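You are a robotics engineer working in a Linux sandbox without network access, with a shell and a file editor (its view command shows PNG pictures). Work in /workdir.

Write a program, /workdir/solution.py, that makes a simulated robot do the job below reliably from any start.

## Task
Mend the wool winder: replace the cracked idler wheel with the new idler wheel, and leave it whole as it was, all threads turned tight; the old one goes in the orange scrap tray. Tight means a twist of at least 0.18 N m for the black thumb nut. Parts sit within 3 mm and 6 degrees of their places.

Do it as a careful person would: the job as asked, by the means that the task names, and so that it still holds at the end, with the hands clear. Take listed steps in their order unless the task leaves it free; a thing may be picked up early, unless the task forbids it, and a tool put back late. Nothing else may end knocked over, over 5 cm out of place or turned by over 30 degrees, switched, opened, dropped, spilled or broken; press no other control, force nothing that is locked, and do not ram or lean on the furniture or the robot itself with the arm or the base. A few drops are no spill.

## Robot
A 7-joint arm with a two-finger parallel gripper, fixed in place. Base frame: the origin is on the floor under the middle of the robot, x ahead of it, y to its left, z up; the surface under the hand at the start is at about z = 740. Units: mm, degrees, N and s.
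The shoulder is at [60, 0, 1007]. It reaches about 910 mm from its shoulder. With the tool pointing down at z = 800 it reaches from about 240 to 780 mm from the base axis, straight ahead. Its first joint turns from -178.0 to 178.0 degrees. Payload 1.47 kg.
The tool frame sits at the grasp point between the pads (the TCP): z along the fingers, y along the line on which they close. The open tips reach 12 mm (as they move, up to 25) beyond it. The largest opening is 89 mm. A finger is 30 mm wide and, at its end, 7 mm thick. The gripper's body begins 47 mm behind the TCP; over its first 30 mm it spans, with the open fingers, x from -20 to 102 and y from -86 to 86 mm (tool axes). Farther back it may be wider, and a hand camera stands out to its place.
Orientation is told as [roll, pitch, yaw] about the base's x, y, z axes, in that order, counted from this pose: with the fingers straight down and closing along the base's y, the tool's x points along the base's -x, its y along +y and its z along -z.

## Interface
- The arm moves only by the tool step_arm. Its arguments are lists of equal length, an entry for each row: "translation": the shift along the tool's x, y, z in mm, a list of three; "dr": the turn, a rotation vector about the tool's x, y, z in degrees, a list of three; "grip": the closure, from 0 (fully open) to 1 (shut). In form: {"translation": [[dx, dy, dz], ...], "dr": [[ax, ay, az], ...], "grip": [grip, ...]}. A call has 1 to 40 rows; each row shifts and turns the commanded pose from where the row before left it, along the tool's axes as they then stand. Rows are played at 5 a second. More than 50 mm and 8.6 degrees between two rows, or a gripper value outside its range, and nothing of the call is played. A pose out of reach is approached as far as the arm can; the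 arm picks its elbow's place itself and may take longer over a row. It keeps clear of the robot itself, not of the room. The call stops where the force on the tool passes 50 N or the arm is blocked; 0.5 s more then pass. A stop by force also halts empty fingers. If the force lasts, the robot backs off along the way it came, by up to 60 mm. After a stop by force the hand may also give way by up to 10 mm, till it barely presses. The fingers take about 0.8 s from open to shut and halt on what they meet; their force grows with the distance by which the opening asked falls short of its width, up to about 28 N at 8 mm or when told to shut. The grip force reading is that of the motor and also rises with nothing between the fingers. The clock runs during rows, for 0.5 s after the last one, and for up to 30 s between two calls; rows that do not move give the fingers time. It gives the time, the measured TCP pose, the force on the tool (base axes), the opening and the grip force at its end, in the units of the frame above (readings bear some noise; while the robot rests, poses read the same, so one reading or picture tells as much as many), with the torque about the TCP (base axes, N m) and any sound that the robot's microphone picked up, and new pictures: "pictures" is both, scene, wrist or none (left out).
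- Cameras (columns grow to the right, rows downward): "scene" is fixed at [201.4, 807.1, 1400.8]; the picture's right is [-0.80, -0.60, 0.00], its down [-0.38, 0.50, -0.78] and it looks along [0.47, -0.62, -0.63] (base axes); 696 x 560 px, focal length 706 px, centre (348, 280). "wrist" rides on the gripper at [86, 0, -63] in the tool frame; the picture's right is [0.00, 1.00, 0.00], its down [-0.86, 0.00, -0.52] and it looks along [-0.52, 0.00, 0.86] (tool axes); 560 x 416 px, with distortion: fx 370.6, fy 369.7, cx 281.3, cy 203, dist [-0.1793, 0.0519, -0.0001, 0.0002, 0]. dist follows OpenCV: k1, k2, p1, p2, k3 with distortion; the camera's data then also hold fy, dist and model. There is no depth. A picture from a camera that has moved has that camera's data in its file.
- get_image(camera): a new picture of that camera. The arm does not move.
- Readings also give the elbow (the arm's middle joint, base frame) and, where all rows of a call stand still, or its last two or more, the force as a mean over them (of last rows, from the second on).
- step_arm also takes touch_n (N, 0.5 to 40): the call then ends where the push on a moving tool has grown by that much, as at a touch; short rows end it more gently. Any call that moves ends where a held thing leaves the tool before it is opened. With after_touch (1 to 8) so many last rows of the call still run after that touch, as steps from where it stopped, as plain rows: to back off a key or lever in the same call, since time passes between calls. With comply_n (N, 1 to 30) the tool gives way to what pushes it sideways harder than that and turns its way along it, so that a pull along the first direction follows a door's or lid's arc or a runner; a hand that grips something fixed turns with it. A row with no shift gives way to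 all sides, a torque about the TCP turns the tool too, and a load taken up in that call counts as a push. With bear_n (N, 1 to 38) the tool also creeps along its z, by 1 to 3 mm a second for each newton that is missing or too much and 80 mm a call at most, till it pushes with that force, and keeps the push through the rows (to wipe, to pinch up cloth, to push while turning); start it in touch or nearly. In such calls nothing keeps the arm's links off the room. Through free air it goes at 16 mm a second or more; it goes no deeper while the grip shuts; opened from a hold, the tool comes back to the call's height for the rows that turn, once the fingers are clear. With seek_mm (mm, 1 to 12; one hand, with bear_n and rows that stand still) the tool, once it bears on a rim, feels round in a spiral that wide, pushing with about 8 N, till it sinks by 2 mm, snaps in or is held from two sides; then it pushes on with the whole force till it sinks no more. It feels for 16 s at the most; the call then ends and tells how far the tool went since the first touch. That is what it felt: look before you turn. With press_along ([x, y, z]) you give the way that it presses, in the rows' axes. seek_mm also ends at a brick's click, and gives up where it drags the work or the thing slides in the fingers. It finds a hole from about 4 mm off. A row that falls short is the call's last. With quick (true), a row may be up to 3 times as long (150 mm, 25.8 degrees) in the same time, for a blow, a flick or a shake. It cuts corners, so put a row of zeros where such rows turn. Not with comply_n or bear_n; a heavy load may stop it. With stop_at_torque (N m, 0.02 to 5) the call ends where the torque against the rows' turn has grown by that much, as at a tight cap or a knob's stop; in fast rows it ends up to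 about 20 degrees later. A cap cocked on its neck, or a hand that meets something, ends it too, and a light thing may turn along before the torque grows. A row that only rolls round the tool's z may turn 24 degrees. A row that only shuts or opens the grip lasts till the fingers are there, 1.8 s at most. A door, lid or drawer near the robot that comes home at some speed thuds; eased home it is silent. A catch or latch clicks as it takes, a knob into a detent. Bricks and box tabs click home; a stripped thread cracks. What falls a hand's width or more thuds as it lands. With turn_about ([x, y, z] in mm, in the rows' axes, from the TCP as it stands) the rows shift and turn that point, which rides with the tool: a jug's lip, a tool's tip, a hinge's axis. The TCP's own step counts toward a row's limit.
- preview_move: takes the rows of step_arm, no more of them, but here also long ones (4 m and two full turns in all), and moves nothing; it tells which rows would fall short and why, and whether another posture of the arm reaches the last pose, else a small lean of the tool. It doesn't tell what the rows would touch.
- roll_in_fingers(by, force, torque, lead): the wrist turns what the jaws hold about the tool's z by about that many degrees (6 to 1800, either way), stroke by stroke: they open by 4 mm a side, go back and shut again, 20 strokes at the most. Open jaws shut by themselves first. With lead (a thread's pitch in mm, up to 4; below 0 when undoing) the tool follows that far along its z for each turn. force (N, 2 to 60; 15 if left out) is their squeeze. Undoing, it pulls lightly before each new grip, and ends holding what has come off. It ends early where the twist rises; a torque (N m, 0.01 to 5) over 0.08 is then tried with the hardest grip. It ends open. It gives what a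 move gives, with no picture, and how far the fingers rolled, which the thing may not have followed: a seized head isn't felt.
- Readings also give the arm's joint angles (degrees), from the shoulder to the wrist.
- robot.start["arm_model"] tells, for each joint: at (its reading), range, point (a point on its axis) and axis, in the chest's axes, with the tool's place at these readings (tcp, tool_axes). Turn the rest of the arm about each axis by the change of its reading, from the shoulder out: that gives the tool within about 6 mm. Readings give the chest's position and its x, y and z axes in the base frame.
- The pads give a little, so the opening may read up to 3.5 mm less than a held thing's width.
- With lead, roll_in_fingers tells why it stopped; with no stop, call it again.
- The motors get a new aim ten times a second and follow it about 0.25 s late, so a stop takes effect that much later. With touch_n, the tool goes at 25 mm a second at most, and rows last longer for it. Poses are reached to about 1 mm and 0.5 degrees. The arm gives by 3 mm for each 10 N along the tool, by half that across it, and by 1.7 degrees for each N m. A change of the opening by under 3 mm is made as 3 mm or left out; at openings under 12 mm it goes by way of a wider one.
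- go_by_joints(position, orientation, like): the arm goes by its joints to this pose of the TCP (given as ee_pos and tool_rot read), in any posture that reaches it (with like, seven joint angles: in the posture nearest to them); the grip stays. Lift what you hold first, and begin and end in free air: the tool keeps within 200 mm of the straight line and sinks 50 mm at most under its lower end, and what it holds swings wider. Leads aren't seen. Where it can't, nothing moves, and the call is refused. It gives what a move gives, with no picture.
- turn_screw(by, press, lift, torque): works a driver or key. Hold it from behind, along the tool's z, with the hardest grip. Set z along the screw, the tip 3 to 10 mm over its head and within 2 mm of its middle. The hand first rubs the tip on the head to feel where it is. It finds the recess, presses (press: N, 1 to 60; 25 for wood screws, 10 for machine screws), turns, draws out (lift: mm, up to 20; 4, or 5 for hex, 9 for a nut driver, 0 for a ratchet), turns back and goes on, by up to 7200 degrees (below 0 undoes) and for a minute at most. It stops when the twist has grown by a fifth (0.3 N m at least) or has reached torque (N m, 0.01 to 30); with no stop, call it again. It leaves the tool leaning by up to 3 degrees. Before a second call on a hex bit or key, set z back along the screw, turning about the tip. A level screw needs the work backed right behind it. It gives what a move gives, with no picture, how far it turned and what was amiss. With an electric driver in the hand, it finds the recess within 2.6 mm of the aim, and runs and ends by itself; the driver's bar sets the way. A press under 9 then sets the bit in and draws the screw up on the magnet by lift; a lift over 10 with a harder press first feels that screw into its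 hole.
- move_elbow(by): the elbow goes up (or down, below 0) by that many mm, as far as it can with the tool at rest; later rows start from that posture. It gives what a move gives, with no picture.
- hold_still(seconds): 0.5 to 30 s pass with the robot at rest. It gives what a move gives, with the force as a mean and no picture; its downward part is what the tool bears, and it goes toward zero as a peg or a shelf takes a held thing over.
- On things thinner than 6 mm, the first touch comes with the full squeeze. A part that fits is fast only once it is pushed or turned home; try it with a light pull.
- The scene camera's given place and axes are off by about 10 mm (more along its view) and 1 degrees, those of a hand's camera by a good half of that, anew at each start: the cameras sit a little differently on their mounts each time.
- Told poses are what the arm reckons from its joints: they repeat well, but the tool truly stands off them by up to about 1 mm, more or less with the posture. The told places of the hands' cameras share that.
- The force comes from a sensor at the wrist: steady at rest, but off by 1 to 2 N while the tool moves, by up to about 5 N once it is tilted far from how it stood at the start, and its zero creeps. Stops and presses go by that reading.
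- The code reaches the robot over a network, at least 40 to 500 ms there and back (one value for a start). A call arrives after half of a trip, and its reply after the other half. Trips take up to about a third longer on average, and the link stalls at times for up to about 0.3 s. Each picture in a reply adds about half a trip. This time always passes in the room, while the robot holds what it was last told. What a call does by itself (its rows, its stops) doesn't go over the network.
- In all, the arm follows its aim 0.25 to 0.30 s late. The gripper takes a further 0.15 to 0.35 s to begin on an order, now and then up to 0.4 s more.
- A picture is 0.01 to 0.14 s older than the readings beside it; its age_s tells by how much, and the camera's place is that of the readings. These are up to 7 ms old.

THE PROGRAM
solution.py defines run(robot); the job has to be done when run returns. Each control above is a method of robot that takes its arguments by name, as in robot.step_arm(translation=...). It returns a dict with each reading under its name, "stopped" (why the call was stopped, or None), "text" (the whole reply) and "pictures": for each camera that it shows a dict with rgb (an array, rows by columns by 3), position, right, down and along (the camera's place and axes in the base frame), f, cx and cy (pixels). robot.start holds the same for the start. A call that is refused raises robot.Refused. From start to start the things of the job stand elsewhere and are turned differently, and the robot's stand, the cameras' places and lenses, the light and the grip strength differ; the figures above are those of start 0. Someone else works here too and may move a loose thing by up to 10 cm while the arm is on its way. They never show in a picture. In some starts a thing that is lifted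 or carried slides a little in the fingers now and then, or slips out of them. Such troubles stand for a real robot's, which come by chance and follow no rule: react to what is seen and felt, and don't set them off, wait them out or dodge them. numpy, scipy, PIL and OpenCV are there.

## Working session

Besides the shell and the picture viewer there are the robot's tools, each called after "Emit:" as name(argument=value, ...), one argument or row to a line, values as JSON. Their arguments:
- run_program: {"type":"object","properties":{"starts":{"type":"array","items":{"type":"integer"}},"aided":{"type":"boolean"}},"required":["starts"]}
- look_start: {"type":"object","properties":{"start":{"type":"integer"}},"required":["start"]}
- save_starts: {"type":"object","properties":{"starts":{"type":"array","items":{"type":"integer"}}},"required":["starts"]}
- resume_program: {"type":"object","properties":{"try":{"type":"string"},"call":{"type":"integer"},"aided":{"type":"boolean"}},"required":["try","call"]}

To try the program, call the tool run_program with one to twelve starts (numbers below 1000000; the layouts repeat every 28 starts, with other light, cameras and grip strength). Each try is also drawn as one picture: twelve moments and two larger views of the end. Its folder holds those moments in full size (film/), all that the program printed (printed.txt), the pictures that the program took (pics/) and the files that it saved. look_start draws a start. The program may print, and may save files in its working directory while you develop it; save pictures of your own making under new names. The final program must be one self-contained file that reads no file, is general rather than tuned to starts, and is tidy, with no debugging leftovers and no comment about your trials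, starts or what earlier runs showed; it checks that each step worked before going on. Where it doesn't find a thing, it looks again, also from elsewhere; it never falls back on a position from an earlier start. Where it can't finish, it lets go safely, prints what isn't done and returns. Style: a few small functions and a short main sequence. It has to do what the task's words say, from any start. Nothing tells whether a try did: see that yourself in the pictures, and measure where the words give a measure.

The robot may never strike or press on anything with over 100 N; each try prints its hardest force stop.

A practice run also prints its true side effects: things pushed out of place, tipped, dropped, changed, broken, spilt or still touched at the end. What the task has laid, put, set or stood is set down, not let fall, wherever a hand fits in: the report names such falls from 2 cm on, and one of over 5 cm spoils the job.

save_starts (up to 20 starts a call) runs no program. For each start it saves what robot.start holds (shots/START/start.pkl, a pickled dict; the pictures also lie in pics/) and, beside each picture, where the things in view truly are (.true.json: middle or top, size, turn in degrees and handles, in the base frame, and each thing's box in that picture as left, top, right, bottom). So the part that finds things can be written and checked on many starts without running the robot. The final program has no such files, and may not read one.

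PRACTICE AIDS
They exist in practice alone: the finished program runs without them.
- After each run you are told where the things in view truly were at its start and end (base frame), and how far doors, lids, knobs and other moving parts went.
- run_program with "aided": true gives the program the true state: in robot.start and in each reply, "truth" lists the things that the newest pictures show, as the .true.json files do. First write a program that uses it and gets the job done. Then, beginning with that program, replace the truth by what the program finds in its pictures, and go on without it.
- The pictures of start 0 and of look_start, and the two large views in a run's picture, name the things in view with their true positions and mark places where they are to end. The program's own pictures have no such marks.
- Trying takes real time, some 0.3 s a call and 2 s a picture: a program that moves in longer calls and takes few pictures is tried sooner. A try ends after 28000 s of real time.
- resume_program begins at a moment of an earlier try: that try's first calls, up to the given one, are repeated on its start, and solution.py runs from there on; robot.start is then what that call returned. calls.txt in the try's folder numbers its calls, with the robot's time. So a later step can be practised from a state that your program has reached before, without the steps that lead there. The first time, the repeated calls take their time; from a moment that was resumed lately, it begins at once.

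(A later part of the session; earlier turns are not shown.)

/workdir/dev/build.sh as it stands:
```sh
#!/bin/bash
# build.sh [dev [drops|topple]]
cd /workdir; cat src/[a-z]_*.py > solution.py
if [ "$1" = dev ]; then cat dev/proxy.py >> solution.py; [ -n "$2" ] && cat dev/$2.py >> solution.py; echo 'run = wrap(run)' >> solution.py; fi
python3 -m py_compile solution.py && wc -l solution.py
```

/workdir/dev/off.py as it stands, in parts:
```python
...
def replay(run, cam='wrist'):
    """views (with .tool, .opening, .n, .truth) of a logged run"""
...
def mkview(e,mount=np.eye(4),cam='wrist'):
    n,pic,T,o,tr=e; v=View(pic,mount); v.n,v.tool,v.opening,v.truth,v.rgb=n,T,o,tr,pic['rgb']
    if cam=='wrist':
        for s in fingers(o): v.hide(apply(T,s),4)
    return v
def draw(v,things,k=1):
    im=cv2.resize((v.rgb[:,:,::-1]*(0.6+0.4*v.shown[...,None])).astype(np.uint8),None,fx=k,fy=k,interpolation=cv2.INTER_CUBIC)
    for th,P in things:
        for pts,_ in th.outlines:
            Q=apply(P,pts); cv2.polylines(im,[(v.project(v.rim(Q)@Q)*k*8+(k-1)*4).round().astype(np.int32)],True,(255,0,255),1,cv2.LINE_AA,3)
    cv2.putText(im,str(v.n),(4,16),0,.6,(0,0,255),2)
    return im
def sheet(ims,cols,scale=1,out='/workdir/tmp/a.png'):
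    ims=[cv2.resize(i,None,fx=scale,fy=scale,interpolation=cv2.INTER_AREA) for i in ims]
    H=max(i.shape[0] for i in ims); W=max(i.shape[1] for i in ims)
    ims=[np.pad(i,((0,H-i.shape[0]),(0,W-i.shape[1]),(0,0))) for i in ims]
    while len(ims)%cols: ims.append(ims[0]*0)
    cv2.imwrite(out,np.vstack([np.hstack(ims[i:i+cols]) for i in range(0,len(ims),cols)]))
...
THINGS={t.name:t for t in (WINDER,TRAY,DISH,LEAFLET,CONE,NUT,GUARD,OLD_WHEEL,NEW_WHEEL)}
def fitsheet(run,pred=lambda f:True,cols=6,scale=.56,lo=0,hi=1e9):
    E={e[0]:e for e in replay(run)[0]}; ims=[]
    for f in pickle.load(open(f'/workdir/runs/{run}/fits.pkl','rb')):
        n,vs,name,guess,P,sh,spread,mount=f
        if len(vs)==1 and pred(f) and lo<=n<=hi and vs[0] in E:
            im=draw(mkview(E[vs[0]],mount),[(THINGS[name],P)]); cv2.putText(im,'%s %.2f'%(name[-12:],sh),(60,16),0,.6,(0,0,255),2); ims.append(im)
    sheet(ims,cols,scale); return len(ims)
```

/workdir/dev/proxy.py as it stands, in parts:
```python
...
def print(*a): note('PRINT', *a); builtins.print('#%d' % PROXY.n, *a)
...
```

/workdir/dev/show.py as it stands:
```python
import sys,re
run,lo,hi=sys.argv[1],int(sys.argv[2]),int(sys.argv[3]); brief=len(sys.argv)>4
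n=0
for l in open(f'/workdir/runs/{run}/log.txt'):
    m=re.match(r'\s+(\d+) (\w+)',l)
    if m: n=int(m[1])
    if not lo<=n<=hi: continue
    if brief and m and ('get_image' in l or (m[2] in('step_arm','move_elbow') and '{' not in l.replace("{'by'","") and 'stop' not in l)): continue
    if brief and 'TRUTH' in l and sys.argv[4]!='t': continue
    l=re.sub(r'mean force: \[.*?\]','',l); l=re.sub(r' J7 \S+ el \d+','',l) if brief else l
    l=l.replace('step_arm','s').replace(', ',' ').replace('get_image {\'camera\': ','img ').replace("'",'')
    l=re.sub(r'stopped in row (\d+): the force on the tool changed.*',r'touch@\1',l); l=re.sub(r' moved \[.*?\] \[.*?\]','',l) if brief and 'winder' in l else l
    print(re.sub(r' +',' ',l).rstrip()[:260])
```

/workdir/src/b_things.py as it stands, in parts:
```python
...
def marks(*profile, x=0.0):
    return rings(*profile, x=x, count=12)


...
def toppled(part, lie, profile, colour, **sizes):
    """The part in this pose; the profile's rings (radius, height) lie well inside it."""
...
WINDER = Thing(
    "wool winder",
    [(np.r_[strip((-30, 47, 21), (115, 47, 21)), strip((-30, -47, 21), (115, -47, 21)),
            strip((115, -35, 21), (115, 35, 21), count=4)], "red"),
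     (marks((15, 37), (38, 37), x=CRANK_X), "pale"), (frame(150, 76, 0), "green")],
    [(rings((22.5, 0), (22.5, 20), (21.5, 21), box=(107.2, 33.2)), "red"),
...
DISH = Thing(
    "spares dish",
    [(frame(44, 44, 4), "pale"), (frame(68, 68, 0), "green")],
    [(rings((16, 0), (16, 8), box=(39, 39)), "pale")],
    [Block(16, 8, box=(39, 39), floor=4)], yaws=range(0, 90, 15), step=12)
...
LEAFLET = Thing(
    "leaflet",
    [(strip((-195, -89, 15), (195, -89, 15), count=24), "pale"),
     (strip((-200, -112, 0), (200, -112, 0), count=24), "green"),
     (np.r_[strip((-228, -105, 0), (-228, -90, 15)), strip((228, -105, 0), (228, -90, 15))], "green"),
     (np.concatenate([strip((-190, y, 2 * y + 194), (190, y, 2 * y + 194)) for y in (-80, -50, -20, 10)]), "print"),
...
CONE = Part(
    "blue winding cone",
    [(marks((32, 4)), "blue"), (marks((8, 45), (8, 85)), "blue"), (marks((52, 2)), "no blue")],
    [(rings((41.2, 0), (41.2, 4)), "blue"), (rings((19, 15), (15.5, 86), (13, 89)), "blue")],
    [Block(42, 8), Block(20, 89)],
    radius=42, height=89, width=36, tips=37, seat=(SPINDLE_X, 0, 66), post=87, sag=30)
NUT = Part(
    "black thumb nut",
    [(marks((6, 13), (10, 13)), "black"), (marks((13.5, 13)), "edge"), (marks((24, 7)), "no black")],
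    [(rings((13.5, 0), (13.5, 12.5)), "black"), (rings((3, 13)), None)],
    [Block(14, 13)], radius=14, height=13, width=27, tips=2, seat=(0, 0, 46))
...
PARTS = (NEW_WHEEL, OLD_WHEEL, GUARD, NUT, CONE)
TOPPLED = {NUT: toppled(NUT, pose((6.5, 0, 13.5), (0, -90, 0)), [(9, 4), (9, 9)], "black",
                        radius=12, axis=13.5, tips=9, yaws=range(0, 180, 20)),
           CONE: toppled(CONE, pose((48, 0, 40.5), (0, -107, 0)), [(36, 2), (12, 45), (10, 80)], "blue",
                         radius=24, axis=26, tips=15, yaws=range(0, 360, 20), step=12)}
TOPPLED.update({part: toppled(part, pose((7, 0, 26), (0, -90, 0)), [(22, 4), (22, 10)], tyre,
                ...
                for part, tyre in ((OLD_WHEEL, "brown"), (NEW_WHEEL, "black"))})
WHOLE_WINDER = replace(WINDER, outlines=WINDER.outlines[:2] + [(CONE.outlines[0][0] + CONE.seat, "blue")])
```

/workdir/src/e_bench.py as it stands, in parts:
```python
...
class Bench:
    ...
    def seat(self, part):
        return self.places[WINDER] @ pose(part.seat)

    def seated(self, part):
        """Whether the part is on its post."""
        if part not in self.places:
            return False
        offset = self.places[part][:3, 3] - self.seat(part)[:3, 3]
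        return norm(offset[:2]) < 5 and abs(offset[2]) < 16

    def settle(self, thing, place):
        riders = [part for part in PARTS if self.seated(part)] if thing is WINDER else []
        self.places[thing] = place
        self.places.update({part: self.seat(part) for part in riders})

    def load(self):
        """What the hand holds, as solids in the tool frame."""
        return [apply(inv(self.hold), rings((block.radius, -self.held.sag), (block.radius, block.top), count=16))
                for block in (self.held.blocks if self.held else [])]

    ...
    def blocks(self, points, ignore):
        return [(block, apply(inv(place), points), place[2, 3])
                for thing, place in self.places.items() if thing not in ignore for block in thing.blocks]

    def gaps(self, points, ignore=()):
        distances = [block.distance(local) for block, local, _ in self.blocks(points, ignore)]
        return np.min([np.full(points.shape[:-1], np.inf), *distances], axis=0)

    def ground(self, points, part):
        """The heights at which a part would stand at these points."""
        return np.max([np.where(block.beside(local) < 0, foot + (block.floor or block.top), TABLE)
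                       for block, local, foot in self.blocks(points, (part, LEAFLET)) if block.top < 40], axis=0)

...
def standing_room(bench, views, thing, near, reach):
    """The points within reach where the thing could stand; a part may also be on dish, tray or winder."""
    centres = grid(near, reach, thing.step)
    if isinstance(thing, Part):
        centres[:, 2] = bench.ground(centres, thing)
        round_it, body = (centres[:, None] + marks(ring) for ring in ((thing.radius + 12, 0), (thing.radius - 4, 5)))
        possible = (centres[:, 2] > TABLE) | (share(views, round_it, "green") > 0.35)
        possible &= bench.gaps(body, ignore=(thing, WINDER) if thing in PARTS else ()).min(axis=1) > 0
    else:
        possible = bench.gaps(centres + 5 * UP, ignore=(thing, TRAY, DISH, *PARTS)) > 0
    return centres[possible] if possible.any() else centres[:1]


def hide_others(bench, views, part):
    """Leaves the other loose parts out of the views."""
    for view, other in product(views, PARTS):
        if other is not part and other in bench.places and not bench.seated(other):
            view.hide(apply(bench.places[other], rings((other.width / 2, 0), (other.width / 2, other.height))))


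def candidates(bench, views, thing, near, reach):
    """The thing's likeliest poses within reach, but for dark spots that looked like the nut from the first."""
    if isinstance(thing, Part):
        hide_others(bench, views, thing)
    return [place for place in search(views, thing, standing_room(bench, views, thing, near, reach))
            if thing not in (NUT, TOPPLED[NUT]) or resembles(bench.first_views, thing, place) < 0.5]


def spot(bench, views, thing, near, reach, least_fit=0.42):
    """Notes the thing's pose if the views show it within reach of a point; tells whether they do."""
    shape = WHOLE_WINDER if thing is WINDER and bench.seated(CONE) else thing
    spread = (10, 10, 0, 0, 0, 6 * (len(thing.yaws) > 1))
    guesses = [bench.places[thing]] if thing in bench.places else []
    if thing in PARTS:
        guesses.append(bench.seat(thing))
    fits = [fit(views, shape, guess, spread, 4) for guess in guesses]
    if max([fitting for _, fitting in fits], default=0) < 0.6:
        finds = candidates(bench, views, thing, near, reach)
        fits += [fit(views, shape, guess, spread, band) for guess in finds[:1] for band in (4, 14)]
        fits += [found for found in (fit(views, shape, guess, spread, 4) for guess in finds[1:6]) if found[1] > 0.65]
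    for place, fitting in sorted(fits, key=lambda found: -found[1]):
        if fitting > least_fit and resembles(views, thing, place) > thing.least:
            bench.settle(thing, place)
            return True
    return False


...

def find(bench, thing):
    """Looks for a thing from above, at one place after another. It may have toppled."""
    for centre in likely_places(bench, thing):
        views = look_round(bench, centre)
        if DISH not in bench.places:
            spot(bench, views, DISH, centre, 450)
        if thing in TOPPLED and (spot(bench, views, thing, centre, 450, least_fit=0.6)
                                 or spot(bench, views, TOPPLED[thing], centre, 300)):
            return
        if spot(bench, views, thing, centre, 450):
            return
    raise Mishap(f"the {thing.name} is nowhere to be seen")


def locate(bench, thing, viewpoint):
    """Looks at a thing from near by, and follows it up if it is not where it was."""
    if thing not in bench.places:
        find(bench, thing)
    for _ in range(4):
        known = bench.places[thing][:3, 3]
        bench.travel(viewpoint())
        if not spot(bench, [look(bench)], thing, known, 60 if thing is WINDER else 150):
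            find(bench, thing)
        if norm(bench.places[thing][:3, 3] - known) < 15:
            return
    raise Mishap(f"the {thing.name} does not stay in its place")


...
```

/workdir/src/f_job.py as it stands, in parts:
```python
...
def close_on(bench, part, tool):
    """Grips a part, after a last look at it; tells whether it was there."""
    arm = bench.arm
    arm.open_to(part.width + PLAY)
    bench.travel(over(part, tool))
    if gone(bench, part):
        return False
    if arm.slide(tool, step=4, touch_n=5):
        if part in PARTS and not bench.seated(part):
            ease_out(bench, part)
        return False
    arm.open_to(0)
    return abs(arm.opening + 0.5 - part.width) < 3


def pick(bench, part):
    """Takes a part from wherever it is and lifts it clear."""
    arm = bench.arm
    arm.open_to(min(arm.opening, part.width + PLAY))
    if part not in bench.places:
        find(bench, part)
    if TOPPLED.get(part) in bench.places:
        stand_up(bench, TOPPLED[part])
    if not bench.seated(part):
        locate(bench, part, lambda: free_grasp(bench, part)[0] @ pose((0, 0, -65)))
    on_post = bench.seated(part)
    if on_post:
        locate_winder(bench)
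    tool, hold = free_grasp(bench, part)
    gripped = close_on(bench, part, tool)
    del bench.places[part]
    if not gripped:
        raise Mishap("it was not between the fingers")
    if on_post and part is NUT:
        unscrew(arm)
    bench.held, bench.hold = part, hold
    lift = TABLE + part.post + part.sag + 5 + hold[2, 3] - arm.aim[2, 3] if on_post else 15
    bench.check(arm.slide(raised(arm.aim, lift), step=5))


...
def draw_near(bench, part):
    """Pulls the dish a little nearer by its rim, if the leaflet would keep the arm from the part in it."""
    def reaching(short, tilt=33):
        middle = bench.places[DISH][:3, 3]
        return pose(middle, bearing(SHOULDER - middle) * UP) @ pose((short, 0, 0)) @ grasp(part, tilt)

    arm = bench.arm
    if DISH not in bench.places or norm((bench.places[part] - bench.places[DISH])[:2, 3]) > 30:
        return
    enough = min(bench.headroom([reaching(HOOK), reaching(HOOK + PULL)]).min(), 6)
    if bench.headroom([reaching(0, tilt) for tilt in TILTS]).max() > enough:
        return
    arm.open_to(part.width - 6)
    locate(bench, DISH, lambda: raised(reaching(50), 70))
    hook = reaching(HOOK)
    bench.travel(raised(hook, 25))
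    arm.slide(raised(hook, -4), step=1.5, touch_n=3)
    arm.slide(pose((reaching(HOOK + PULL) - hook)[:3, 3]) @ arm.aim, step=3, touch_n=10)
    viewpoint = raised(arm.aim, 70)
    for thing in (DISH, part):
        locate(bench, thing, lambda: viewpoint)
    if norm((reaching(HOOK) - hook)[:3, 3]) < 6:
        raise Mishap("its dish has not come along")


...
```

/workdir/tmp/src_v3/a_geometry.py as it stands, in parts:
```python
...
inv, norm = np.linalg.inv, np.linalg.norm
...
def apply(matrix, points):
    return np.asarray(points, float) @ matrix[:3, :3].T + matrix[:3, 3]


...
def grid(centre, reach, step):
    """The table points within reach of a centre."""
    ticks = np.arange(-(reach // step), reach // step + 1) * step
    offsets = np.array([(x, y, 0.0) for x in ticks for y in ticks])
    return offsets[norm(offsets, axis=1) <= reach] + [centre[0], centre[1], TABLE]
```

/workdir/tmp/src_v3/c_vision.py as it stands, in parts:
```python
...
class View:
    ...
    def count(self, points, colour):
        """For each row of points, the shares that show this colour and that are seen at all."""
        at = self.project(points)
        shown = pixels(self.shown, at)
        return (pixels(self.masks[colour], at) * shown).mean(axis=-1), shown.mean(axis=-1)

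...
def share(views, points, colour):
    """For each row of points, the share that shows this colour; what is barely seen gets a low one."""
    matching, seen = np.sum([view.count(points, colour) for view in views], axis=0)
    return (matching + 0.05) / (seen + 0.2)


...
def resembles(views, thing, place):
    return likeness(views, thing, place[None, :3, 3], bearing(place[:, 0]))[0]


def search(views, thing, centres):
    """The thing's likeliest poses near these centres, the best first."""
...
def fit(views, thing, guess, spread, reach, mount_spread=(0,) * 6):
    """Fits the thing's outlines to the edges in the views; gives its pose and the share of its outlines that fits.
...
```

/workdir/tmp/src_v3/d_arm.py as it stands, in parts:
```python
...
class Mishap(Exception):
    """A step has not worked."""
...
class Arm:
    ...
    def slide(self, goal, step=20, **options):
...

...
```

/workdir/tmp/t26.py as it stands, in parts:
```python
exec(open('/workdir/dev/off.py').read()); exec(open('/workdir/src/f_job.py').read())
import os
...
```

Emit:
resume_program(
  try="033_start98",
  call=379,
  aided=true,
)

```text
start 98: the program ran to its end; ended at 1632 s after 219 calls; force stops 0; side effects: none; picture: runs/036_start98/film.png
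truly, at the start (base frame, mm): wool winder base middle [608.0, 290.0, 791.0], turned 142.0 degrees; crank wheel middle [667.0, 245.0, 784.0], turned 142.0 degrees; cone spindle middle [570.0, 320.0, 795.0], turned 142.0 degrees; new idler wheel middle [817.0, 158.0, 751.0], turned 105.0 degrees; wheel guard middle [608.0, 290.0, 782.0], turned 142.0 degrees; blue winding cone middle [570.0, 320.0, 850.0], turned 142.0 degrees; black thumb nut middle [608.0, 290.0, 793.0], turned 142.0 degrees; cracked idler wheel middle [608.0, 290.0, 770.0], turned 142.0 degrees; orange scrap tray inside top [417.0, 562.0, 744.0], turned 133.0 degrees; winder leaflet middle [471.0, 152.0, 873.0], turned 136.0 degrees; orange scrap tray middle [417.0, 562.0, 755.0], turned 133.0 degrees
truly, at the end (base frame, mm): wool winder base middle [608.0, 290.0, 791.0], turned 142.0 degrees; crank wheel middle [667.0, 244.0, 784.0], turned 141.0 degrees; cone spindle middle [570.0, 320.0, 795.0], turned 142.0 degrees; new idler wheel middle [608.0, 290.0, 770.0], turned 66.0 degrees; wheel guard middle [607.0, 290.0, 782.0], turned -148.0 degrees; blue winding cone middle [735.0, 452.0, 767.0], turned 167.0 degrees; black thumb nut middle [608.0, 290.0, 793.0], turned 19.0 degrees; cracked idler wheel middle [417.0, 562.0, 751.0], turned -137.0 degrees; orange scrap tray inside top [418.0, 562.0, 744.0], turned 133.0 degrees; winder leaflet middle [471.0, 152.0, 873.0], turned 136.0 degrees; white spares dish middle [817.0, 158.0, 744.0], turned 105.0 degrees; orange scrap tray middle [418.0, 562.0, 755.0], turned 133.0 degrees
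#23 blue winding cone: it has toppled and was not between the fingers
#44 blue winding cone: it has toppled and was not between the fingers
#82 blue winding cone: it has toppled and was not between the fingers
#120 blue winding cone: it has toppled and was not between the fingers
#149 blue winding cone: it has toppled and was not between the fingers
#187 blue winding cone: it has toppled and was not between the fingers
#216 blue winding cone: it has toppled and was not between the fingers
#220 Not done: put on the blue winding cone
#220 real 547.2738740444183 cpu 33.8452553
```

```bash
cd /workdir && grep "TRUTH" runs/035_start90/log.txt | tail -2; grep -E "SPOT" runs/035_start90/log.txt | tail -2; tail -3 runs/035_start90/log.txt | cut -c1-160; python3 dev/show.py 036_start98 10 46 t | awk '!/^ fit/ || /toppled blue winding cone 1/' | cut -c1-150 | head -30;  python3 - <<'E'
exec(open('/workdir/dev/off.py').read())
THINGS.update({t.name:t for t in TOPPLED.values()})
print(fitsheet('036_start98',lambda f:f[5]>.15,cols=4,scale=.56,lo=10,hi=46))
E
```

```text
      TRUTH moved cracked idler wheel [642.0, 42.0, 821.0] -> [642.0, 42.0, 775.0] tilt 180
      TRUTH moved cracked idler wheel [642.0, 42.0, 775.0] -> [642.0, 42.0, 751.0] tilt 180
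      SPOT orange scrap tray True like 0.76 err [ -1.6   0.2 179.8] z 0.0 tilt 0.0/None
      SPOT cracked idler wheel True like 0.87 err [-1.2  0.4 -0. ] z 0.0 tilt 0.0/180
  70 step_arm 13  t 658.4 p [640.6, 42.4, 915.9] r [0.0, 0.0, 150.7] F [-0.6, 0.3, -0.2] Tz 0.0 o 80.0 J7 32.0 el 1253 
  71 step_arm 9  t 660.8 p [640.5, 42.3, 1064.9] r [0.0, 0.0, 150.7] F [-0.6, 0.3, -0.2] Tz 0.02 o 80.0 J7 32.4 el 1259 
PRINT real 173.61724066734314 cpu 6.916037383
 search blue winding cone 4 0.78 [701.4 426.7 740. ] err [-19.6 -9.3 -0. ] z 36.0 tilt 0.0/107
 SPOT blue winding cone False
 search toppled blue winding cone 4 0.96 [724.1 440. 740. ]
 SPOT toppled blue winding cone True like 0.96
 15 s 9 {touch_n: 8} t 1164.4 p [670.2 409.5 884.3] r [-0.1 27.8 -151.7] F [-0.8 -0.1 -1.1] Tz -0.06 o 14.0
 fit toppled blue winding cone 1 0.56 [724.1 438.9 740. ] moved [ 0.9 -0.5 0. ] [0. 0. 0.1]
 search toppled blue winding cone 1 0.71 [647.8 424.3 740. ]
 fit toppled blue winding cone 1 0.21 [640.3 423.1 740. ] moved [ 6.2 -4.4 0. ] [ 0. 0. -7.1]
 fit toppled blue winding cone 1 0.23 [639.9 423.6 740. ] moved [ 6.1 -5.1 0. ] [ 0. 0. -6.5]
 fit toppled blue winding cone 1 0.14 [668.8 370.5 740. ] moved [2.4 0.4 0. ] [ 0. 0. -4.8]
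 fit toppled blue winding cone 1 0.11 [640.5 418.4 740. ] moved [ 0.9 -0.3 0. ] [ 0. 0. -2.2]
 fit toppled blue winding cone 1 0.15 [658.2 382. 740. ] moved [4. 4.7 0. ] [ 0. 0. -7.7]
 fit toppled blue winding cone 1 0.04 [571.8 422.9 740. ] moved [0. 0. 0.] [0. 0. 0.]
 fit toppled blue winding cone 1 0.03 [829.1 497.6 740. ] moved [0. 0. 0.] [0. 0. 0.]
 SPOT toppled blue winding cone True like 0.84
 20 s 3 {touch_n: 8} t 1171.7 p [687.6 419.4 844.2] r [0.0 28.3 -151.7] F [-1.0 -0.2 -1.2] Tz -0.07 o 54.0
 fit toppled blue winding cone 1 0.88 [724.9 439.1 740. ] moved [-0.7 0.2 0. ] [0. 0. 0.]
 22 s 20 {touch_n: 5} t 1173.8 p [693.8 422.4 833.4] r [0.0 28.3 -151.7] F [-0.5 -0.3 -0.6] Tz -0.05 o 54.0 touch@5
PRINT blue winding cone: it has toppled and was not between the fingers
 search blue winding cone 4 0.77 [700. 432.6 740. ] err [-20. -3.4 -0. ] z 36.0 tilt 0.0/107
 SPOT blue winding cone False
 search toppled blue winding cone 4 0.96 [725.3 439.9 740. ]
 SPOT toppled blue winding cone True like 0.96
 38 s 9 {touch_n: 8} t 1219.2 p [669.3 409.6 883.8] r [-0.1 28.1 -152.4] F [-1.1 -0.1 -0.7] Tz -0.06 o 54.0
 fit toppled blue winding cone 1 0.61 [723.4 438.6 740. ] moved [ 1.5 -0.3 0. ] [0. 0. 0.]
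 SPOT toppled blue winding cone True like 0.86
 41 s 3 {touch_n: 8} t 1223.7 p [686.6 419.6 844.1] r [-0.1 28.1 -152.4] F [-0.7 -0.4 -0.7] Tz -0.04 o 54.0
 fit toppled blue winding cone 1 0.83 [724.2 438.9 740. ] moved [-0.9 0.1 0. ] [ 0. 0. -0.]
 TRUTH moved blue winding cone [720.0 436.0 767.0] -> [721.0 439.0 767.0] tilt 107
 43 s 20 {touch_n: 5} t 1225.9 p [693.9 423.2 832.9] r [-0.1 28.2 -152.4] F [-0.7 -0.1 0.5] Tz -0.05 o 54.0 touch@7
7
```

View /workdir/tmp/a.png

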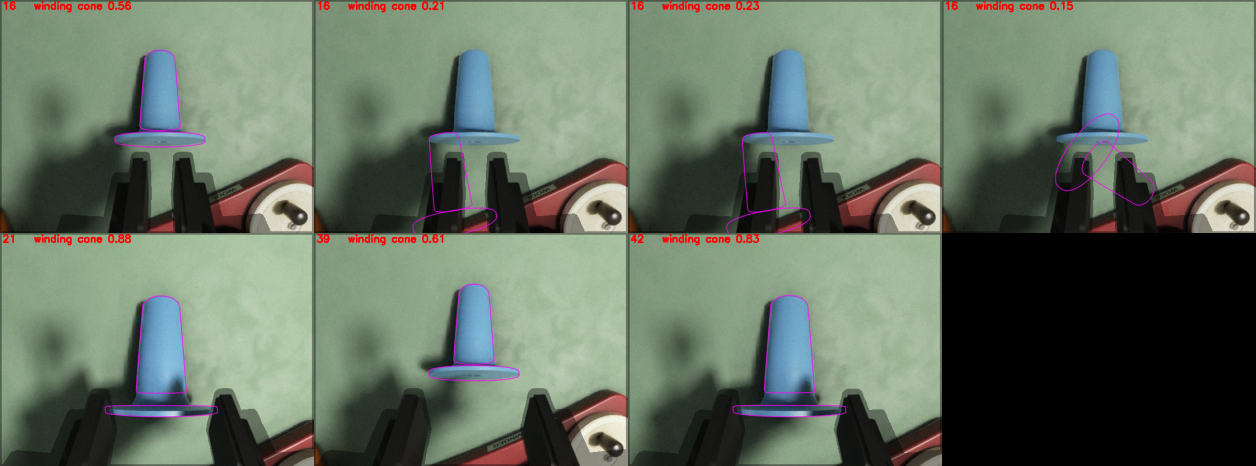

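```bash
cd /workdir && sed -i 's/pose((48, 0, 40.5), (0, -107, 0))/pose((58, 0, 40.5), (0, -107, 0))/; s/radius=24, axis=26, tips=15/radius=24, axis=23, tips=15/' src/b_things.py && python3 dev/resume.py 033_start98 379 11 12
```

```text
1326 solution.py
```

Emit:
resume_program(
  try="033_start98",
  call=379,
  aided=true,
)

```text
start 98: the program ran to its end; ended at 1818 s after 299 calls; force stops 0; side effects: none; picture: runs/037_start98/film.png
truly, at the start (base frame, mm): wool winder base middle [608.0, 290.0, 791.0], turned 142.0 degrees; crank wheel middle [667.0, 245.0, 784.0], turned 142.0 degrees; cone spindle middle [570.0, 320.0, 795.0], turned 142.0 degrees; new idler wheel middle [817.0, 158.0, 751.0], turned 105.0 degrees; wheel guard middle [608.0, 290.0, 782.0], turned 142.0 degrees; blue winding cone middle [570.0, 320.0, 850.0], turned 142.0 degrees; black thumb nut middle [608.0, 290.0, 793.0], turned 142.0 degrees; cracked idler wheel middle [608.0, 290.0, 770.0], turned 142.0 degrees; orange scrap tray inside top [417.0, 562.0, 744.0], turned 133.0 degrees; winder leaflet middle [471.0, 152.0, 873.0], turned 136.0 degrees; orange scrap tray middle [417.0, 562.0, 755.0], turned 133.0 degrees
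truly, at the end (base frame, mm): wool winder base middle [608.0, 290.0, 791.0], turned 142.0 degrees; crank wheel middle [667.0, 244.0, 784.0], turned 141.0 degrees; cone spindle middle [570.0, 320.0, 795.0], turned 142.0 degrees; new idler wheel middle [608.0, 290.0, 770.0], turned 66.0 degrees; wheel guard middle [607.0, 290.0, 782.0], turned -148.0 degrees; blue winding cone middle [550.0, 496.0, 767.0], turned -109.0 degrees; black thumb nut middle [608.0, 290.0, 793.0], turned 19.0 degrees; cracked idler wheel middle [417.0, 562.0, 751.0], turned -137.0 degrees; orange scrap tray inside top [418.0, 562.0, 744.0], turned 133.0 degrees; white spares dish middle [817.0, 158.0, 744.0], turned 105.0 degrees; winder leaflet middle [471.0, 152.0, 873.0], turned 136.0 degrees
#25 blue winding cone: it has toppled and must first be laid nearer
#66 blue winding cone: the blue winding cone is nowhere to be seen
#112 blue winding cone: the blue winding cone is nowhere to be seen
#158 blue winding cone: the blue winding cone is nowhere to be seen
#204 blue winding cone: the blue winding cone is nowhere to be seen
#250 blue winding cone: the blue winding cone is nowhere to be seen
#296 blue winding cone: the blue winding cone is nowhere to be seen
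#300 Not done: put on the blue winding cone
#300 real 732.9476909637451 cpu 88.136436259
```

```bash
cd /workdir && python3 dev/show.py 037_start98 30 44 t | awk '!/^ fit/ || /toppled/' | cut -c1-130 | head -16;  python3 - <<'E'
exec(open('/workdir/dev/off.py').read())
run='037_start98'; E={e[0]:e for e in replay(run)[0]}
F=[f for f in pickle.load(open(f'/workdir/runs/{run}/fits.pkl','rb')) if f[0]>30 and 'toppled' in f[2]][0]
V=[mkview(E[i],F[7]) for i in F[1]]; th=TOPPLED[CONE]; T=search(V,th,grid((550,496),24,12))[0]
P,f=fit(V,th,T,(10,10,0,0,0,6),14); print(P[:3,3],f,[round(float(share(V,apply(P,p)[None],m)[0]),2) for p,m in th.marks],share(V,P[None,None,:3,3]+marks((36,0)),'green'))
sheet([draw(v,[(th,P)]) for v in V],4,.5)
E
```

```text
 search blue winding cone 4 0.44 [667.8 261.7 777. ] err [ 117.8 -234.3 0. ] z 73.0 tilt 0.0/107
 SPOT blue winding cone False
 fit toppled blue winding cone 4 0.09 [543.3 505. 740. ] moved [-1.5 -1.3 0. ] [0. 0. 0.4]
 search toppled blue winding cone 4 0.67 [611.8 465.7 740. ]
 fit toppled blue winding cone 4 0.14 [611.9 465. 740. ] moved [-0.4 0.7 0. ] [0. 0. 0.5]
 fit toppled blue winding cone 4 0.17 [605. 453. 740.] moved [ 1.5 14.4 0. ] [ 0. 0. -19.6]
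 fit toppled blue winding cone 4 0.14 [582.4 434.4 740. ] moved [-3.3 -0.5 0. ] [0. 0. 2.8]
 fit toppled blue winding cone 4 0.11 [622.9 470.5 740. ] moved [0. 4.6 0. ] [ 0. 0. -2.5]
 fit toppled blue winding cone 4 0.12 [597.4 442.3 740. ] moved [1.6 2.8 0. ] [ 0. 0. -1.3]
 fit toppled blue winding cone 4 0.03 [279.8 393.7 740. ] moved [0. 0. 0.] [ 0. 0. -0.]
 fit toppled blue winding cone 4 0.04 [287.8 400.4 740. ] moved [ 0. -0. 0.] [ 0. 0. -0.]
 SPOT toppled blue winding cone False
 search blue winding cone 4 0.44 [667.8 261.7 777. ] err [ 117.8 -234.3 0. ] z 73.0 tilt 0.0/107
 SPOT blue winding cone False
 search blue winding cone 1 0.46 [821.9 140.6 744. ] err [ 271.9 -355.4 0. ] z 40.0 tilt 0.0/107
[542.6 509.4 740. ] 0.955032142387075 [0.96, 0.96, 0.83] [0.6]
```

View /workdir/tmp/a.png

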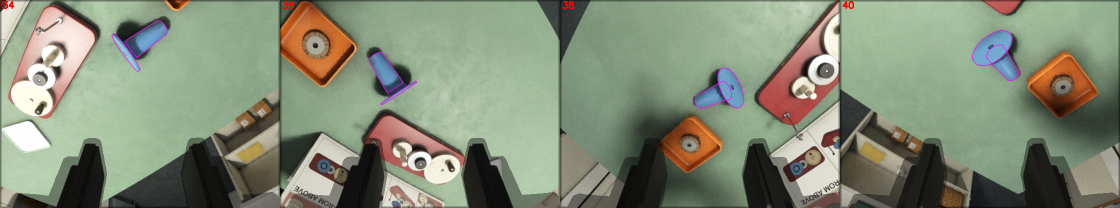

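```bash
cd /workdir && python3 - <<'E'
def sub(p,*pairs):
    s=open(p).read()
    for a,b in pairs:
        assert s.count(a)==1,(p,a)
        s=s.replace(a,b)
    open(p,'w').write(s)
sub('src/b_things.py',('''CONE.seat, "blue")])
''','''CONE.seat, "blue")])


def forms(thing):
    """The same thing, upright and toppled."""
    return next((pair for pair in TOPPLED.items() if thing in pair), (thing,))
'''))
sub('src/e_bench.py',
('''        self.places[thing] = place
        self.places.update({part: self.seat(part) for part in riders})''','''        for form in forms(thing):
            self.places.pop(form, None)
        self.places[thing] = place
        self.places.update({part: self.seat(part) for part in riders})'''),
('''    def seated(self, part):''','''    def lost(self, thing):
        return not any(form in self.places for form in forms(thing))

    def seated(self, part):'''),
('''                       for block, local, foot in self.blocks(points, (part, LEAFLET)) if block.top < 40], axis=0)''',
 '''                       for block, local, foot in self.blocks(points, (LEAFLET, *forms(part)))
                       if block.top < 40], axis=0)'''),
('''bench.gaps(body, ignore=(thing, WINDER) if thing in PARTS else ()).min(axis=1) > 0''','''bench.gaps(body, forms(thing) + ((WINDER,) if thing in PARTS else ())).min(axis=1) > 0'''),
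('''if other is not part and other in''','''if other not in forms(part) and other in'''),
('''but for dark spots that looked like the nut from the first."""''','''but for spots that looked like a lost part from the first."""'''),
('''if thing not in (NUT, TOPPLED[NUT]) or''','''if thing not in (NUT, *TOPPLED.values()) or'''),
('''def spot(bench, views, thing, near, reach, least_fit=0.42):
    """Notes the thing's pose if the views show it within reach of a point; tells whether they do."""''',
'''def spot(bench, views, thing, near, reach, rival=0):
    """Notes the thing's pose if the views show it near a point, better than a rival fit; gives its fit, else 0."""'''),
('''        if fitting > least_fit and resembles(views, thing, place) > thing.least:
            bench.settle(thing, place)
            return True
    return False''','''        if fitting > max(rival, 0.42) and resembles(views, thing, place) > thing.least:
            bench.settle(thing, place)
            return fitting
    return 0'''),
('''        if thing in TOPPLED and (spot(bench, views, thing, centre, 450, least_fit=0.6)
                                 or spot(bench, views, TOPPLED[thing], centre, 300)):
            return
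        if spot(bench, views, thing, centre, 450):
            return
''','''        fitting = spot(bench, views, thing, centre, 450)
        if thing in TOPPLED and fitting < 0.6:
            fitting += spot(bench, views, TOPPLED[thing], centre, 300, rival=fitting)
        if fitting:
            return
'''),
('''    if thing not in bench.places:
        find(bench, thing)
    for _ in range(4):''','''    for _ in range(4):'''),
('''            find(bench, thing)
        if norm(''','''            find(bench, thing)
        if thing not in bench.places:
            raise Mishap(f"the {thing.name} has toppled")
        if norm('''),
('''        if thing not in bench.places:
            find(bench, thing)
''','''        if bench.lost(thing):
            find(bench, thing)
'''),
('''        if DISH not in bench.places:
            spot(''','''        if bench.lost(DISH):
            spot('''))
sub('src/f_job.py',
('''    if part not in bench.places:
        find(bench, part)''','''    if bench.lost(part):
        find(bench, part)'''),
('''    if DISH not in bench.places or norm(''','''    if {DISH, part} - set(bench.places) or norm('''))
E
export OMP_NUM_THREADS=1; python3 dev/resume.py 033_start98 379 11 12; awk 'length>120' src/*.py
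```

```text
1337 solution.py
```

Emit:
resume_program(
  try="033_start98",
  call=379,
  aided=true,
)

```text
start 98: the program ran to its end; ended at 1536 s after 176 calls; force stops 0; side effects: none; picture: runs/038_start98/film.png
truly, at the start (base frame, mm): wool winder base middle [608.0, 290.0, 791.0], turned 142.0 degrees; crank wheel middle [667.0, 245.0, 784.0], turned 142.0 degrees; cone spindle middle [570.0, 320.0, 795.0], turned 142.0 degrees; new idler wheel middle [817.0, 158.0, 751.0], turned 105.0 degrees; wheel guard middle [608.0, 290.0, 782.0], turned 142.0 degrees; blue winding cone middle [570.0, 320.0, 850.0], turned 142.0 degrees; black thumb nut middle [608.0, 290.0, 793.0], turned 142.0 degrees; cracked idler wheel middle [608.0, 290.0, 770.0], turned 142.0 degrees; orange scrap tray inside top [417.0, 562.0, 744.0], turned 133.0 degrees; winder leaflet middle [471.0, 152.0, 873.0], turned 136.0 degrees; orange scrap tray middle [417.0, 562.0, 755.0], turned 133.0 degrees
truly, at the end (base frame, mm): wool winder base middle [608.0, 290.0, 791.0], turned 142.0 degrees; crank wheel middle [667.0, 244.0, 784.0], turned 141.0 degrees; cone spindle middle [570.0, 320.0, 795.0], turned 142.0 degrees; new idler wheel middle [608.0, 290.0, 770.0], turned 66.0 degrees; wheel guard middle [607.0, 290.0, 782.0], turned -148.0 degrees; blue winding cone middle [734.0, 441.0, 767.0], turned 160.0 degrees; black thumb nut middle [608.0, 290.0, 793.0], turned 19.0 degrees; cracked idler wheel middle [417.0, 562.0, 751.0], turned -137.0 degrees; orange scrap tray inside top [418.0, 562.0, 744.0], turned 133.0 degrees; winder leaflet middle [471.0, 152.0, 873.0], turned 136.0 degrees; white spares dish middle [817.0, 158.0,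 744.0], turned 105.0 degrees
#23 blue winding cone: it has toppled and was not between the fingers
#44 blue winding cone: it has toppled and was not between the fingers
#73 blue winding cone: it has toppled and was not between the fingers
#102 blue winding cone: it has toppled and was not between the fingers
#131 blue winding cone: it has toppled and was not between the fingers
#152 blue winding cone: that place is out of reach
#173 blue winding cone: that place is out of reach
#177 Not done: put on the blue winding cone
#177 real 391.9246189594269 cpu 21.367503647
```

```bash
cd /workdir && grep -A2 "touch_n': 5" runs/038_start98/log.txt runs/037_start98/log.txt | grep -v "^--" | sed 's/.*log.txt.//; s/step_arm//; s/J7.* el [0-9]*//; s/, / /g' | grep -E "touch_n|o 3[0-9]" | cut -c1-150; python3 dev/show.py 038_start98 13 23 t | grep -E "^ fit toppled.* 0\.[5-9]. " | cut -c1-120
```

```text
  22  20 {'touch_n': 5} t 1176.5 p [723.7 437.7 782.8] r [0.2 28.1 -151.7] F [-0.9 -0.2 -0.9] Tz -0.05 o 54.0  stopped in row 20: the force on the too
  43  20 {'touch_n': 5} t 1232.7 p [726.7 440.2 783.5] r [-0.1 28.1 -152.1] F [-0.9 -0.1 -0.9] Tz -0.08 o 54.0  stopped in row 20: the force on the to
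  72  20 {'touch_n': 5} t 1303.9 p [730.5 442.5 783.3] r [0.1 27.8 -152.0] F [-0.8 -0.2 -0.2] Tz -0.05 o 54.0  stopped in row 20: the force on the too
  101  20 {'touch_n': 5} t 1374.9 p [733.5 444.0 783.8] r [0.1 27.9 -152.1] F [-0.7 0.1 -0.7] Tz -0.06 o 54.0  stopped in row 20: the force on the too
  130  20 {'touch_n': 5} t 1446.7 p [720.4 415.7 835.4] r [-16.8 28.0 -157.1] F [-0.6 0.2 0.0] Tz -0.12 o 54.0  stopped in row 5: the force on the too
  22  20 {'touch_n': 5} t 1176.3 p [726.6 440.4 783.4] r [0.1 28.1 -151.6] F [-1.7 -0.7 3.5] Tz -0.06 o 54.0  
  23  1  t 1178.4 p [726.6 440.4 783.7] r [0.2 28.3 -151.6] F [-0.4 0.0 3.8] Tz -0.05 o 36.0  mean force: [-0.73 -0.19 3.88]
  24  2  t 1179.5 p [726.5 440.4 783.7] r [0.2 28.3 -151.6] F [-0.5 -0.2 3.8] Tz -0.04 o 36.0  mean force: [-0.47 -0.09 3.77]
 fit toppled blue winding cone 1 0.74 [733.2 443.3 740. ] moved [ 0.9 -0.4 0. ] [0. 0. 0.2]
 fit toppled blue winding cone 1 0.82 [733.6 443.9 740. ] moved [-0.7 -0.3 0. ] [0. 0. 0.]
```

```bash
cd /workdir && python3 - <<'E'
p='src/f_job.py'; s=open(p).read()
s=s.replace('''    if arm.slide(tool, step=4, touch_n=5):
''','''    if arm.slide(tool, step=4, touch_n=5) and norm((arm.tool - tool)[:3, 3]) > 1.5 + part.height / 15:
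''')
open(p,'w').write(s)
E
export OMP_NUM_THREADS=1; python3 dev/resume.py 033_start98 379 11 12
```

```text
1337 solution.py
```

Emit:
resume_program(
  try="033_start98",
  call=379,
  aided=true,
)

```text
start 98: the program ran to its end; ended at 1328 s after 89 calls; force stops 0; side effects: none; picture: runs/039_start98/film.png
truly, at the start (base frame, mm): wool winder base middle [608.0, 290.0, 791.0], turned 142.0 degrees; crank wheel middle [667.0, 245.0, 784.0], turned 142.0 degrees; cone spindle middle [570.0, 320.0, 795.0], turned 142.0 degrees; new idler wheel middle [817.0, 158.0, 751.0], turned 105.0 degrees; wheel guard middle [608.0, 290.0, 782.0], turned 142.0 degrees; blue winding cone middle [570.0, 320.0, 850.0], turned 142.0 degrees; black thumb nut middle [608.0, 290.0, 793.0], turned 142.0 degrees; cracked idler wheel middle [608.0, 290.0, 770.0], turned 142.0 degrees; orange scrap tray inside top [417.0, 562.0, 744.0], turned 133.0 degrees; winder leaflet middle [471.0, 152.0, 873.0], turned 136.0 degrees; orange scrap tray middle [417.0, 562.0, 755.0], turned 133.0 degrees
truly, at the end (base frame, mm): wool winder base middle [608.0, 290.0, 791.0], turned 142.0 degrees; crank wheel middle [667.0, 244.0, 784.0], turned 141.0 degrees; cone spindle middle [569.0, 320.0, 795.0], turned 141.0 degrees; new idler wheel middle [608.0, 290.0, 770.0], turned 66.0 degrees; wheel guard middle [607.0, 290.0, 782.0], turned -148.0 degrees; blue winding cone middle [569.0, 321.0, 850.0], turned -12.0 degrees; black thumb nut middle [608.0, 290.0, 793.0], turned 19.0 degrees; cracked idler wheel middle [417.0, 562.0, 751.0], turned -137.0 degrees; orange scrap tray inside top [418.0, 562.0, 744.0], turned 133.0 degrees; winder leaflet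 middle [471.0, 152.0, 873.0], turned 136.0 degrees; orange scrap tray middle [418.0, 562.0, 755.0], turned 133.0 degrees; white spares dish middle [817.0, 158.0, 744.0], turned 105.0 degrees
#25 blue winding cone: it has toppled and must first be laid nearer
#90 real 268.0684440135956 cpu 15.195901801
```

```bash
cd /workdir && rm -rf tmp/src_v4 && cp -r src tmp/src_v4 && dev/build.sh dev drops
```

```text
1362 solution.py
```

Emit:
run_program(
  starts=[160,161,164,166,171,177],
  aided=true,
)

```text
start 160: the program ran to its end; ended at 1031 s after 367 calls; force stops 0; side effects: none; picture: runs/040_start160/film.png
truly, at the start (base frame, mm): wool winder base middle [589.0, 145.0, 791.0], turned 84.0 degrees; crank wheel middle [580.0, 71.0, 784.0], turned 84.0 degrees; cone spindle middle [594.0, 194.0, 795.0], turned 84.0 degrees; new idler wheel middle [678.0, -126.0, 751.0], turned 88.0 degrees; wheel guard middle [589.0, 145.0, 782.0], turned 84.0 degrees; blue winding cone middle [594.0, 194.0, 850.0], turned 84.0 degrees; black thumb nut middle [589.0, 145.0, 793.0], turned 84.0 degrees; cracked idler wheel middle [589.0, 145.0, 770.0], turned 84.0 degrees; orange scrap tray inside top [617.0, 394.0, 744.0], turned 94.0 degrees; winder leaflet middle [406.0, 117.0, 873.0], turned 90.0 degrees; white spares dish middle [678.0, -126.0, 744.0], turned 88.0 degrees
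truly, at the end (base frame, mm): wool winder base middle [588.0, 145.0, 791.0], turned 84.0 degrees; crank wheel middle [580.0, 71.0, 784.0], turned 84.0 degrees; cone spindle middle [594.0, 194.0, 795.0], turned 82.0 degrees; new idler wheel middle [588.0, 146.0, 770.0], turned -54.0 degrees; wheel guard middle [589.0, 145.0, 782.0], turned -155.0 degrees; blue winding cone middle [595.0, 193.0, 850.0], turned 117.0 degrees; black thumb nut middle [588.0, 145.0, 793.0], turned -156.0 degrees; cracked idler wheel middle [618.0, 394.0, 751.0], turned -176.0 degrees; orange scrap tray inside top [617.0, 394.0, 744.0], turned 94.0 degrees; winder leaflet middle [406.0, 117.0, 873.0], turned 90.0 degrees; orange scrap tray middle [617.0, 394.0, 755.0], turned 94.0 degrees
#46 blue winding cone: it has slipped out of the fingers
#215 wheel guard: it has slipped out of the fingers
#277 black thumb nut: it has slipped out of the fingers
#368 real 1798.9129679203033 cpu 28.386690697

start 161: the program ran to its end; ended at 1407 s after 479 calls; force stops 0; side effects: none; picture: runs/040_start161/film.png
truly, at the start (base frame, mm): wool winder base middle [636.0, 328.0, 791.0], turned -95.0 degrees; crank wheel middle [642.0, 403.0, 784.0], turned -95.0 degrees; cone spindle middle [632.0, 280.0, 795.0], turned -95.0 degrees; new idler wheel middle [602.0, 567.0, 751.0], turned -120.0 degrees; wheel guard middle [636.0, 328.0, 782.0], turned -95.0 degrees; blue winding cone middle [632.0, 280.0, 850.0], turned -95.0 degrees; black thumb nut middle [636.0, 328.0, 793.0], turned -95.0 degrees; cracked idler wheel middle [636.0, 328.0, 770.0], turned -95.0 degrees; orange scrap tray inside top [606.0, 7.0, 744.0], turned -110.0 degrees
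truly, at the end (base frame, mm): wool winder base middle [636.0, 328.0, 791.0], turned -95.0 degrees; crank wheel middle [642.0, 403.0, 784.0], turned -95.0 degrees; wheel guard middle [636.0, 329.0, 782.0], turned -82.0 degrees; blue winding cone middle [632.0, 281.0, 850.0], turned 80.0 degrees; black thumb nut middle [636.0, 328.0, 793.0], turned -138.0 degrees; cracked idler wheel middle [607.0, 6.0, 751.0], turned -69.0 degrees; orange scrap tray inside top [607.0, 7.0, 744.0], turned -110.0 degrees; winder leaflet middle [862.0, 323.0, 873.0], turned -97.0 degrees; orange scrap tray middle [607.0, 7.0, 755.0], turned -110.0 degrees; white spares dish middle [602.0, 567.0, 744.0], turned -120.0 degrees
#90 wheel guard: it has slipped out of the fingers
#137 cracked idler wheel: it has slipped out of the fingers
#192 new idler wheel: it has slipped out of the fingers
#235 new idler wheel: it has slipped out of the fingers
#332 black thumb nut: it has slipped out of the fingers
#432 blue winding cone: it has slipped out of the fingers
#480 real 2263.399364709854 cpu 45.320157969

start 164: the program ran to its end; ended at 1230 s after 388 calls; force stops 0; side effects: none; picture: runs/040_start164/film.png
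truly, at the start (base frame, mm): wool winder base middle [643.0, 194.0, 791.0], turned -69.0 degrees; crank wheel middle [616.0, 264.0, 784.0], turned -69.0 degrees; cone spindle middle [661.0, 149.0, 795.0], turned -69.0 degrees; new idler wheel middle [603.0, 469.0, 751.0], turned -69.0 degrees; wheel guard middle [643.0, 194.0, 782.0], turned -69.0 degrees; blue winding cone middle [661.0, 149.0, 850.0], turned -69.0 degrees; black thumb nut middle [643.0, 194.0, 793.0], turned -69.0 degrees; cracked idler wheel middle [643.0, 194.0, 770.0], turned -69.0 degrees; orange scrap tray inside top [642.0, -56.0, 744.0], turned -99.0 degrees; orange scrap tray middle [642.0, -56.0, 755.0], turned -99.0 degrees
truly, at the end (base frame, mm): 
#108 cracked idler wheel: it has slipped out of the fingers
#233 black thumb nut: it was not between the fingers
#261 black thumb nut: it has slipped out of the fingers
#341 blue winding cone: it has slipped out of the fingers
#389 real 2066.738353729248 cpu 33.711647271

start 166: the program ran to its end; ended at 1135 s after 391 calls; force stops 0; side effects: none; picture: runs/040_start166/film.png
truly, at the start (base frame, mm): wool winder base middle [669.0, 280.0, 791.0], turned -73.0 degrees; crank wheel middle [647.0, 351.0, 784.0], turned -73.0 degrees; cone spindle middle [683.0, 233.0, 795.0], turned -73.0 degrees; new idler wheel middle [624.0, 549.0, 751.0], turned -78.0 degrees; wheel guard middle [669.0, 280.0, 782.0], turned -73.0 degrees; blue winding cone middle [683.0, 233.0, 850.0], turned -73.0 degrees; black thumb nut middle [669.0, 280.0, 793.0], turned -73.0 degrees; cracked idler wheel middle [669.0, 280.0, 770.0], turned -73.0 degrees; orange scrap tray inside top [605.0, 29.0, 744.0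], turned -80.0 degrees; orange scrap tray middle [605.0, 29.0, 755.0], turned -80.0 degrees
truly, at the end (base frame, mm): wool winder base middle [669.0, 280.0, 791.0], turned -73.0 degrees; crank wheel middle [647.0, 351.0, 784.0], turned -73.0 degrees; cone spindle middle [683.0, 233.0, 795.0], turned -73.0 degrees; new idler wheel middle [669.0, 279.0, 770.0], turned -28.0 degrees; wheel guard middle [669.0, 279.0, 782.0], turned -74.0 degrees; blue winding cone middle [683.0, 233.0, 850.0], turned 88.0 degrees; black thumb nut middle [669.0, 280.0, 793.0], turned 90.0 degrees; cracked idler wheel middle [604.0, 26.0, 751.0], turned -170.0 degrees; orange scrap tray inside top [605.0, 26.0, 744.0], turned -80.0 degrees; winder leaflet middle [887.0, 335.0, 873.0], turned -90.0 degrees; orange scrap tray middle [605.0, 26.0, 755.0], turned -80.0 degrees
#49 blue winding cone: it has slipped out of the fingers
#122 black thumb nut: it has slipped out of the fingers
#344 blue winding cone: it has slipped out of the fingers
#392 real 2086.1029233932495 cpu 35.634082254

start 171: the program ran to its end; ended at 1246 s after 456 calls; force stops 0; side effects: none; picture: runs/040_start171/film.png
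truly, at the start (base frame, mm): wool winder base middle [628.0, -4.0, 791.0], turned -74.0 degrees; crank wheel middle [608.0, 67.0, 784.0], turned -74.0 degrees; cone spindle middle [641.0, -51.0, 795.0], turned -74.0 degrees; new idler wheel middle [584.0, 258.0, 751.0], turned -118.0 degrees; wheel guard middle [628.0, -4.0, 782.0], turned -74.0 degrees; blue winding cone middle [641.0, -51.0, 850.0], turned -74.0 degrees; black thumb nut middle [628.0, -4.0, 793.0], turned -74.0 degrees; cracked idler wheel middle [628.0, -4.0, 770.0], turned -74.0 degrees; orange scrap tray inside top [646.0, -238.0, 744.0], turned -84.0 degrees; white spares dish middle [584.0, 258.0, 744.0], turned -118.0 degrees
truly, at the end (base frame, mm): wool winder base middle [628.0, -5.0, 791.0], turned -75.0 degrees; crank wheel middle [608.0, 67.0, 784.0], turned -74.0 degrees; cone spindle middle [641.0, -52.0, 795.0], turned -75.0 degrees; new idler wheel middle [628.0, -4.0, 770.0], turned -119.0 degrees; wheel guard middle [628.0, -4.0, 782.0], turned -82.0 degrees; blue winding cone middle [640.0, -52.0, 850.0], turned -57.0 degrees; black thumb nut middle [628.0, -5.0, 793.0], turned 95.0 degrees; cracked idler wheel middle [622.0, -196.0, 767.0], turned -159.0 degrees; orange scrap tray inside top [650.0, -243.0, 744.0], turned -82.0 degrees; winder leaflet middle [874.0, 34.0, 873.0], turned -90.0 degrees; orange scrap tray middle [650.0, -243.0, 755.0], turned -82.0 degrees
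#109 cracked idler wheel: it has slipped out of the fingers
#142 cracked idler wheel: it was not between the fingers
#186 cracked idler wheel: the cracked idler wheel is nowhere to be seen
#207 cracked idler wheel: that place is out of reach
#220 cracked idler wheel: that place is out of reach
#233 cracked idler wheel: that place is out of reach
#246 cracked idler wheel: that place is out of reach
#261 new idler wheel: it has slipped out of the fingers
#349 black thumb nut: it has slipped out of the fingers
#457 Not done: scrap the cracked idler wheel
#457 real 2126.2920985221863 cpu 53.026088625

start 177: the program ran to its end; ended at 1409 s after 537 calls; force stops 0; side effects: none; picture: runs/040_start177/film.png
truly, at the start (base frame, mm): wool winder base middle [679.0, 286.0, 791.0], turned -77.0 degrees; crank wheel middle [663.0, 359.0, 784.0], turned -77.0 degrees; cone spindle middle [690.0, 239.0, 795.0], turned -77.0 degrees; new idler wheel middle [628.0, 535.0, 751.0], turned -84.0 degrees; wheel guard middle [679.0, 286.0, 782.0], turned -77.0 degrees; blue winding cone middle [690.0, 239.0, 850.0], turned -77.0 degrees; black thumb nut middle [679.0, 286.0, 793.0], turned -77.0 degrees; cracked idler wheel middle [679.0, 286.0, 770.0], turned -77.0 degrees; orange scrap tray inside top [631.0, 53.0, 744.0], turned -94.0 degrees; orange scrap tray middle [631.0, 53.0, 755.0], turned -94.0 degrees
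truly, at the end (base frame, mm): wool winder base middle [679.0, 286.0, 791.0], turned -77.0 degrees; crank wheel middle [663.0, 359.0, 784.0], turned -77.0 degrees; cone spindle middle [691.0, 239.0, 795.0], turned -73.0 degrees; new idler wheel middle [679.0, 286.0, 770.0], turned -71.0 degrees; wheel guard middle [680.0, 286.0, 782.0], turned 101.0 degrees; blue winding cone middle [690.0, 239.0, 850.0], turned 129.0 degrees; black thumb nut middle [679.0, 286.0, 793.0], turned 121.0 degrees; cracked idler wheel middle [639.0, 53.0, 751.0], turned -143.0 degrees; orange scrap tray inside top [631.0, 53.0, 744.0], turned -94.0 degrees; winder leaflet middle [877.0, 308.0, 873.0], turned -91.0 degrees; orange scrap tray middle [631.0, 53.0, 755.0], turned -94.0 degrees; white spares dish middle [628.0, 535.0, 744.0], turned -84.0 degrees
#49 blue winding cone: it has slipped out of the fingers
#102 black thumb nut: it has slipped out of the fingers
#150 wheel guard: it has slipped out of the fingers
#197 cracked idler wheel: it has slipped out of the fingers
#252 new idler wheel: it has slipped out of the fingers
#321 wheel guard: it was not between the fingers
#349 wheel guard: it has slipped out of the fingers
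#417 black thumb nut: it has slipped out of the fingers
#489 blue winding cone: it has slipped out of the fingers
#538 real 2252.9720175266266 cpu 49.004870414
```

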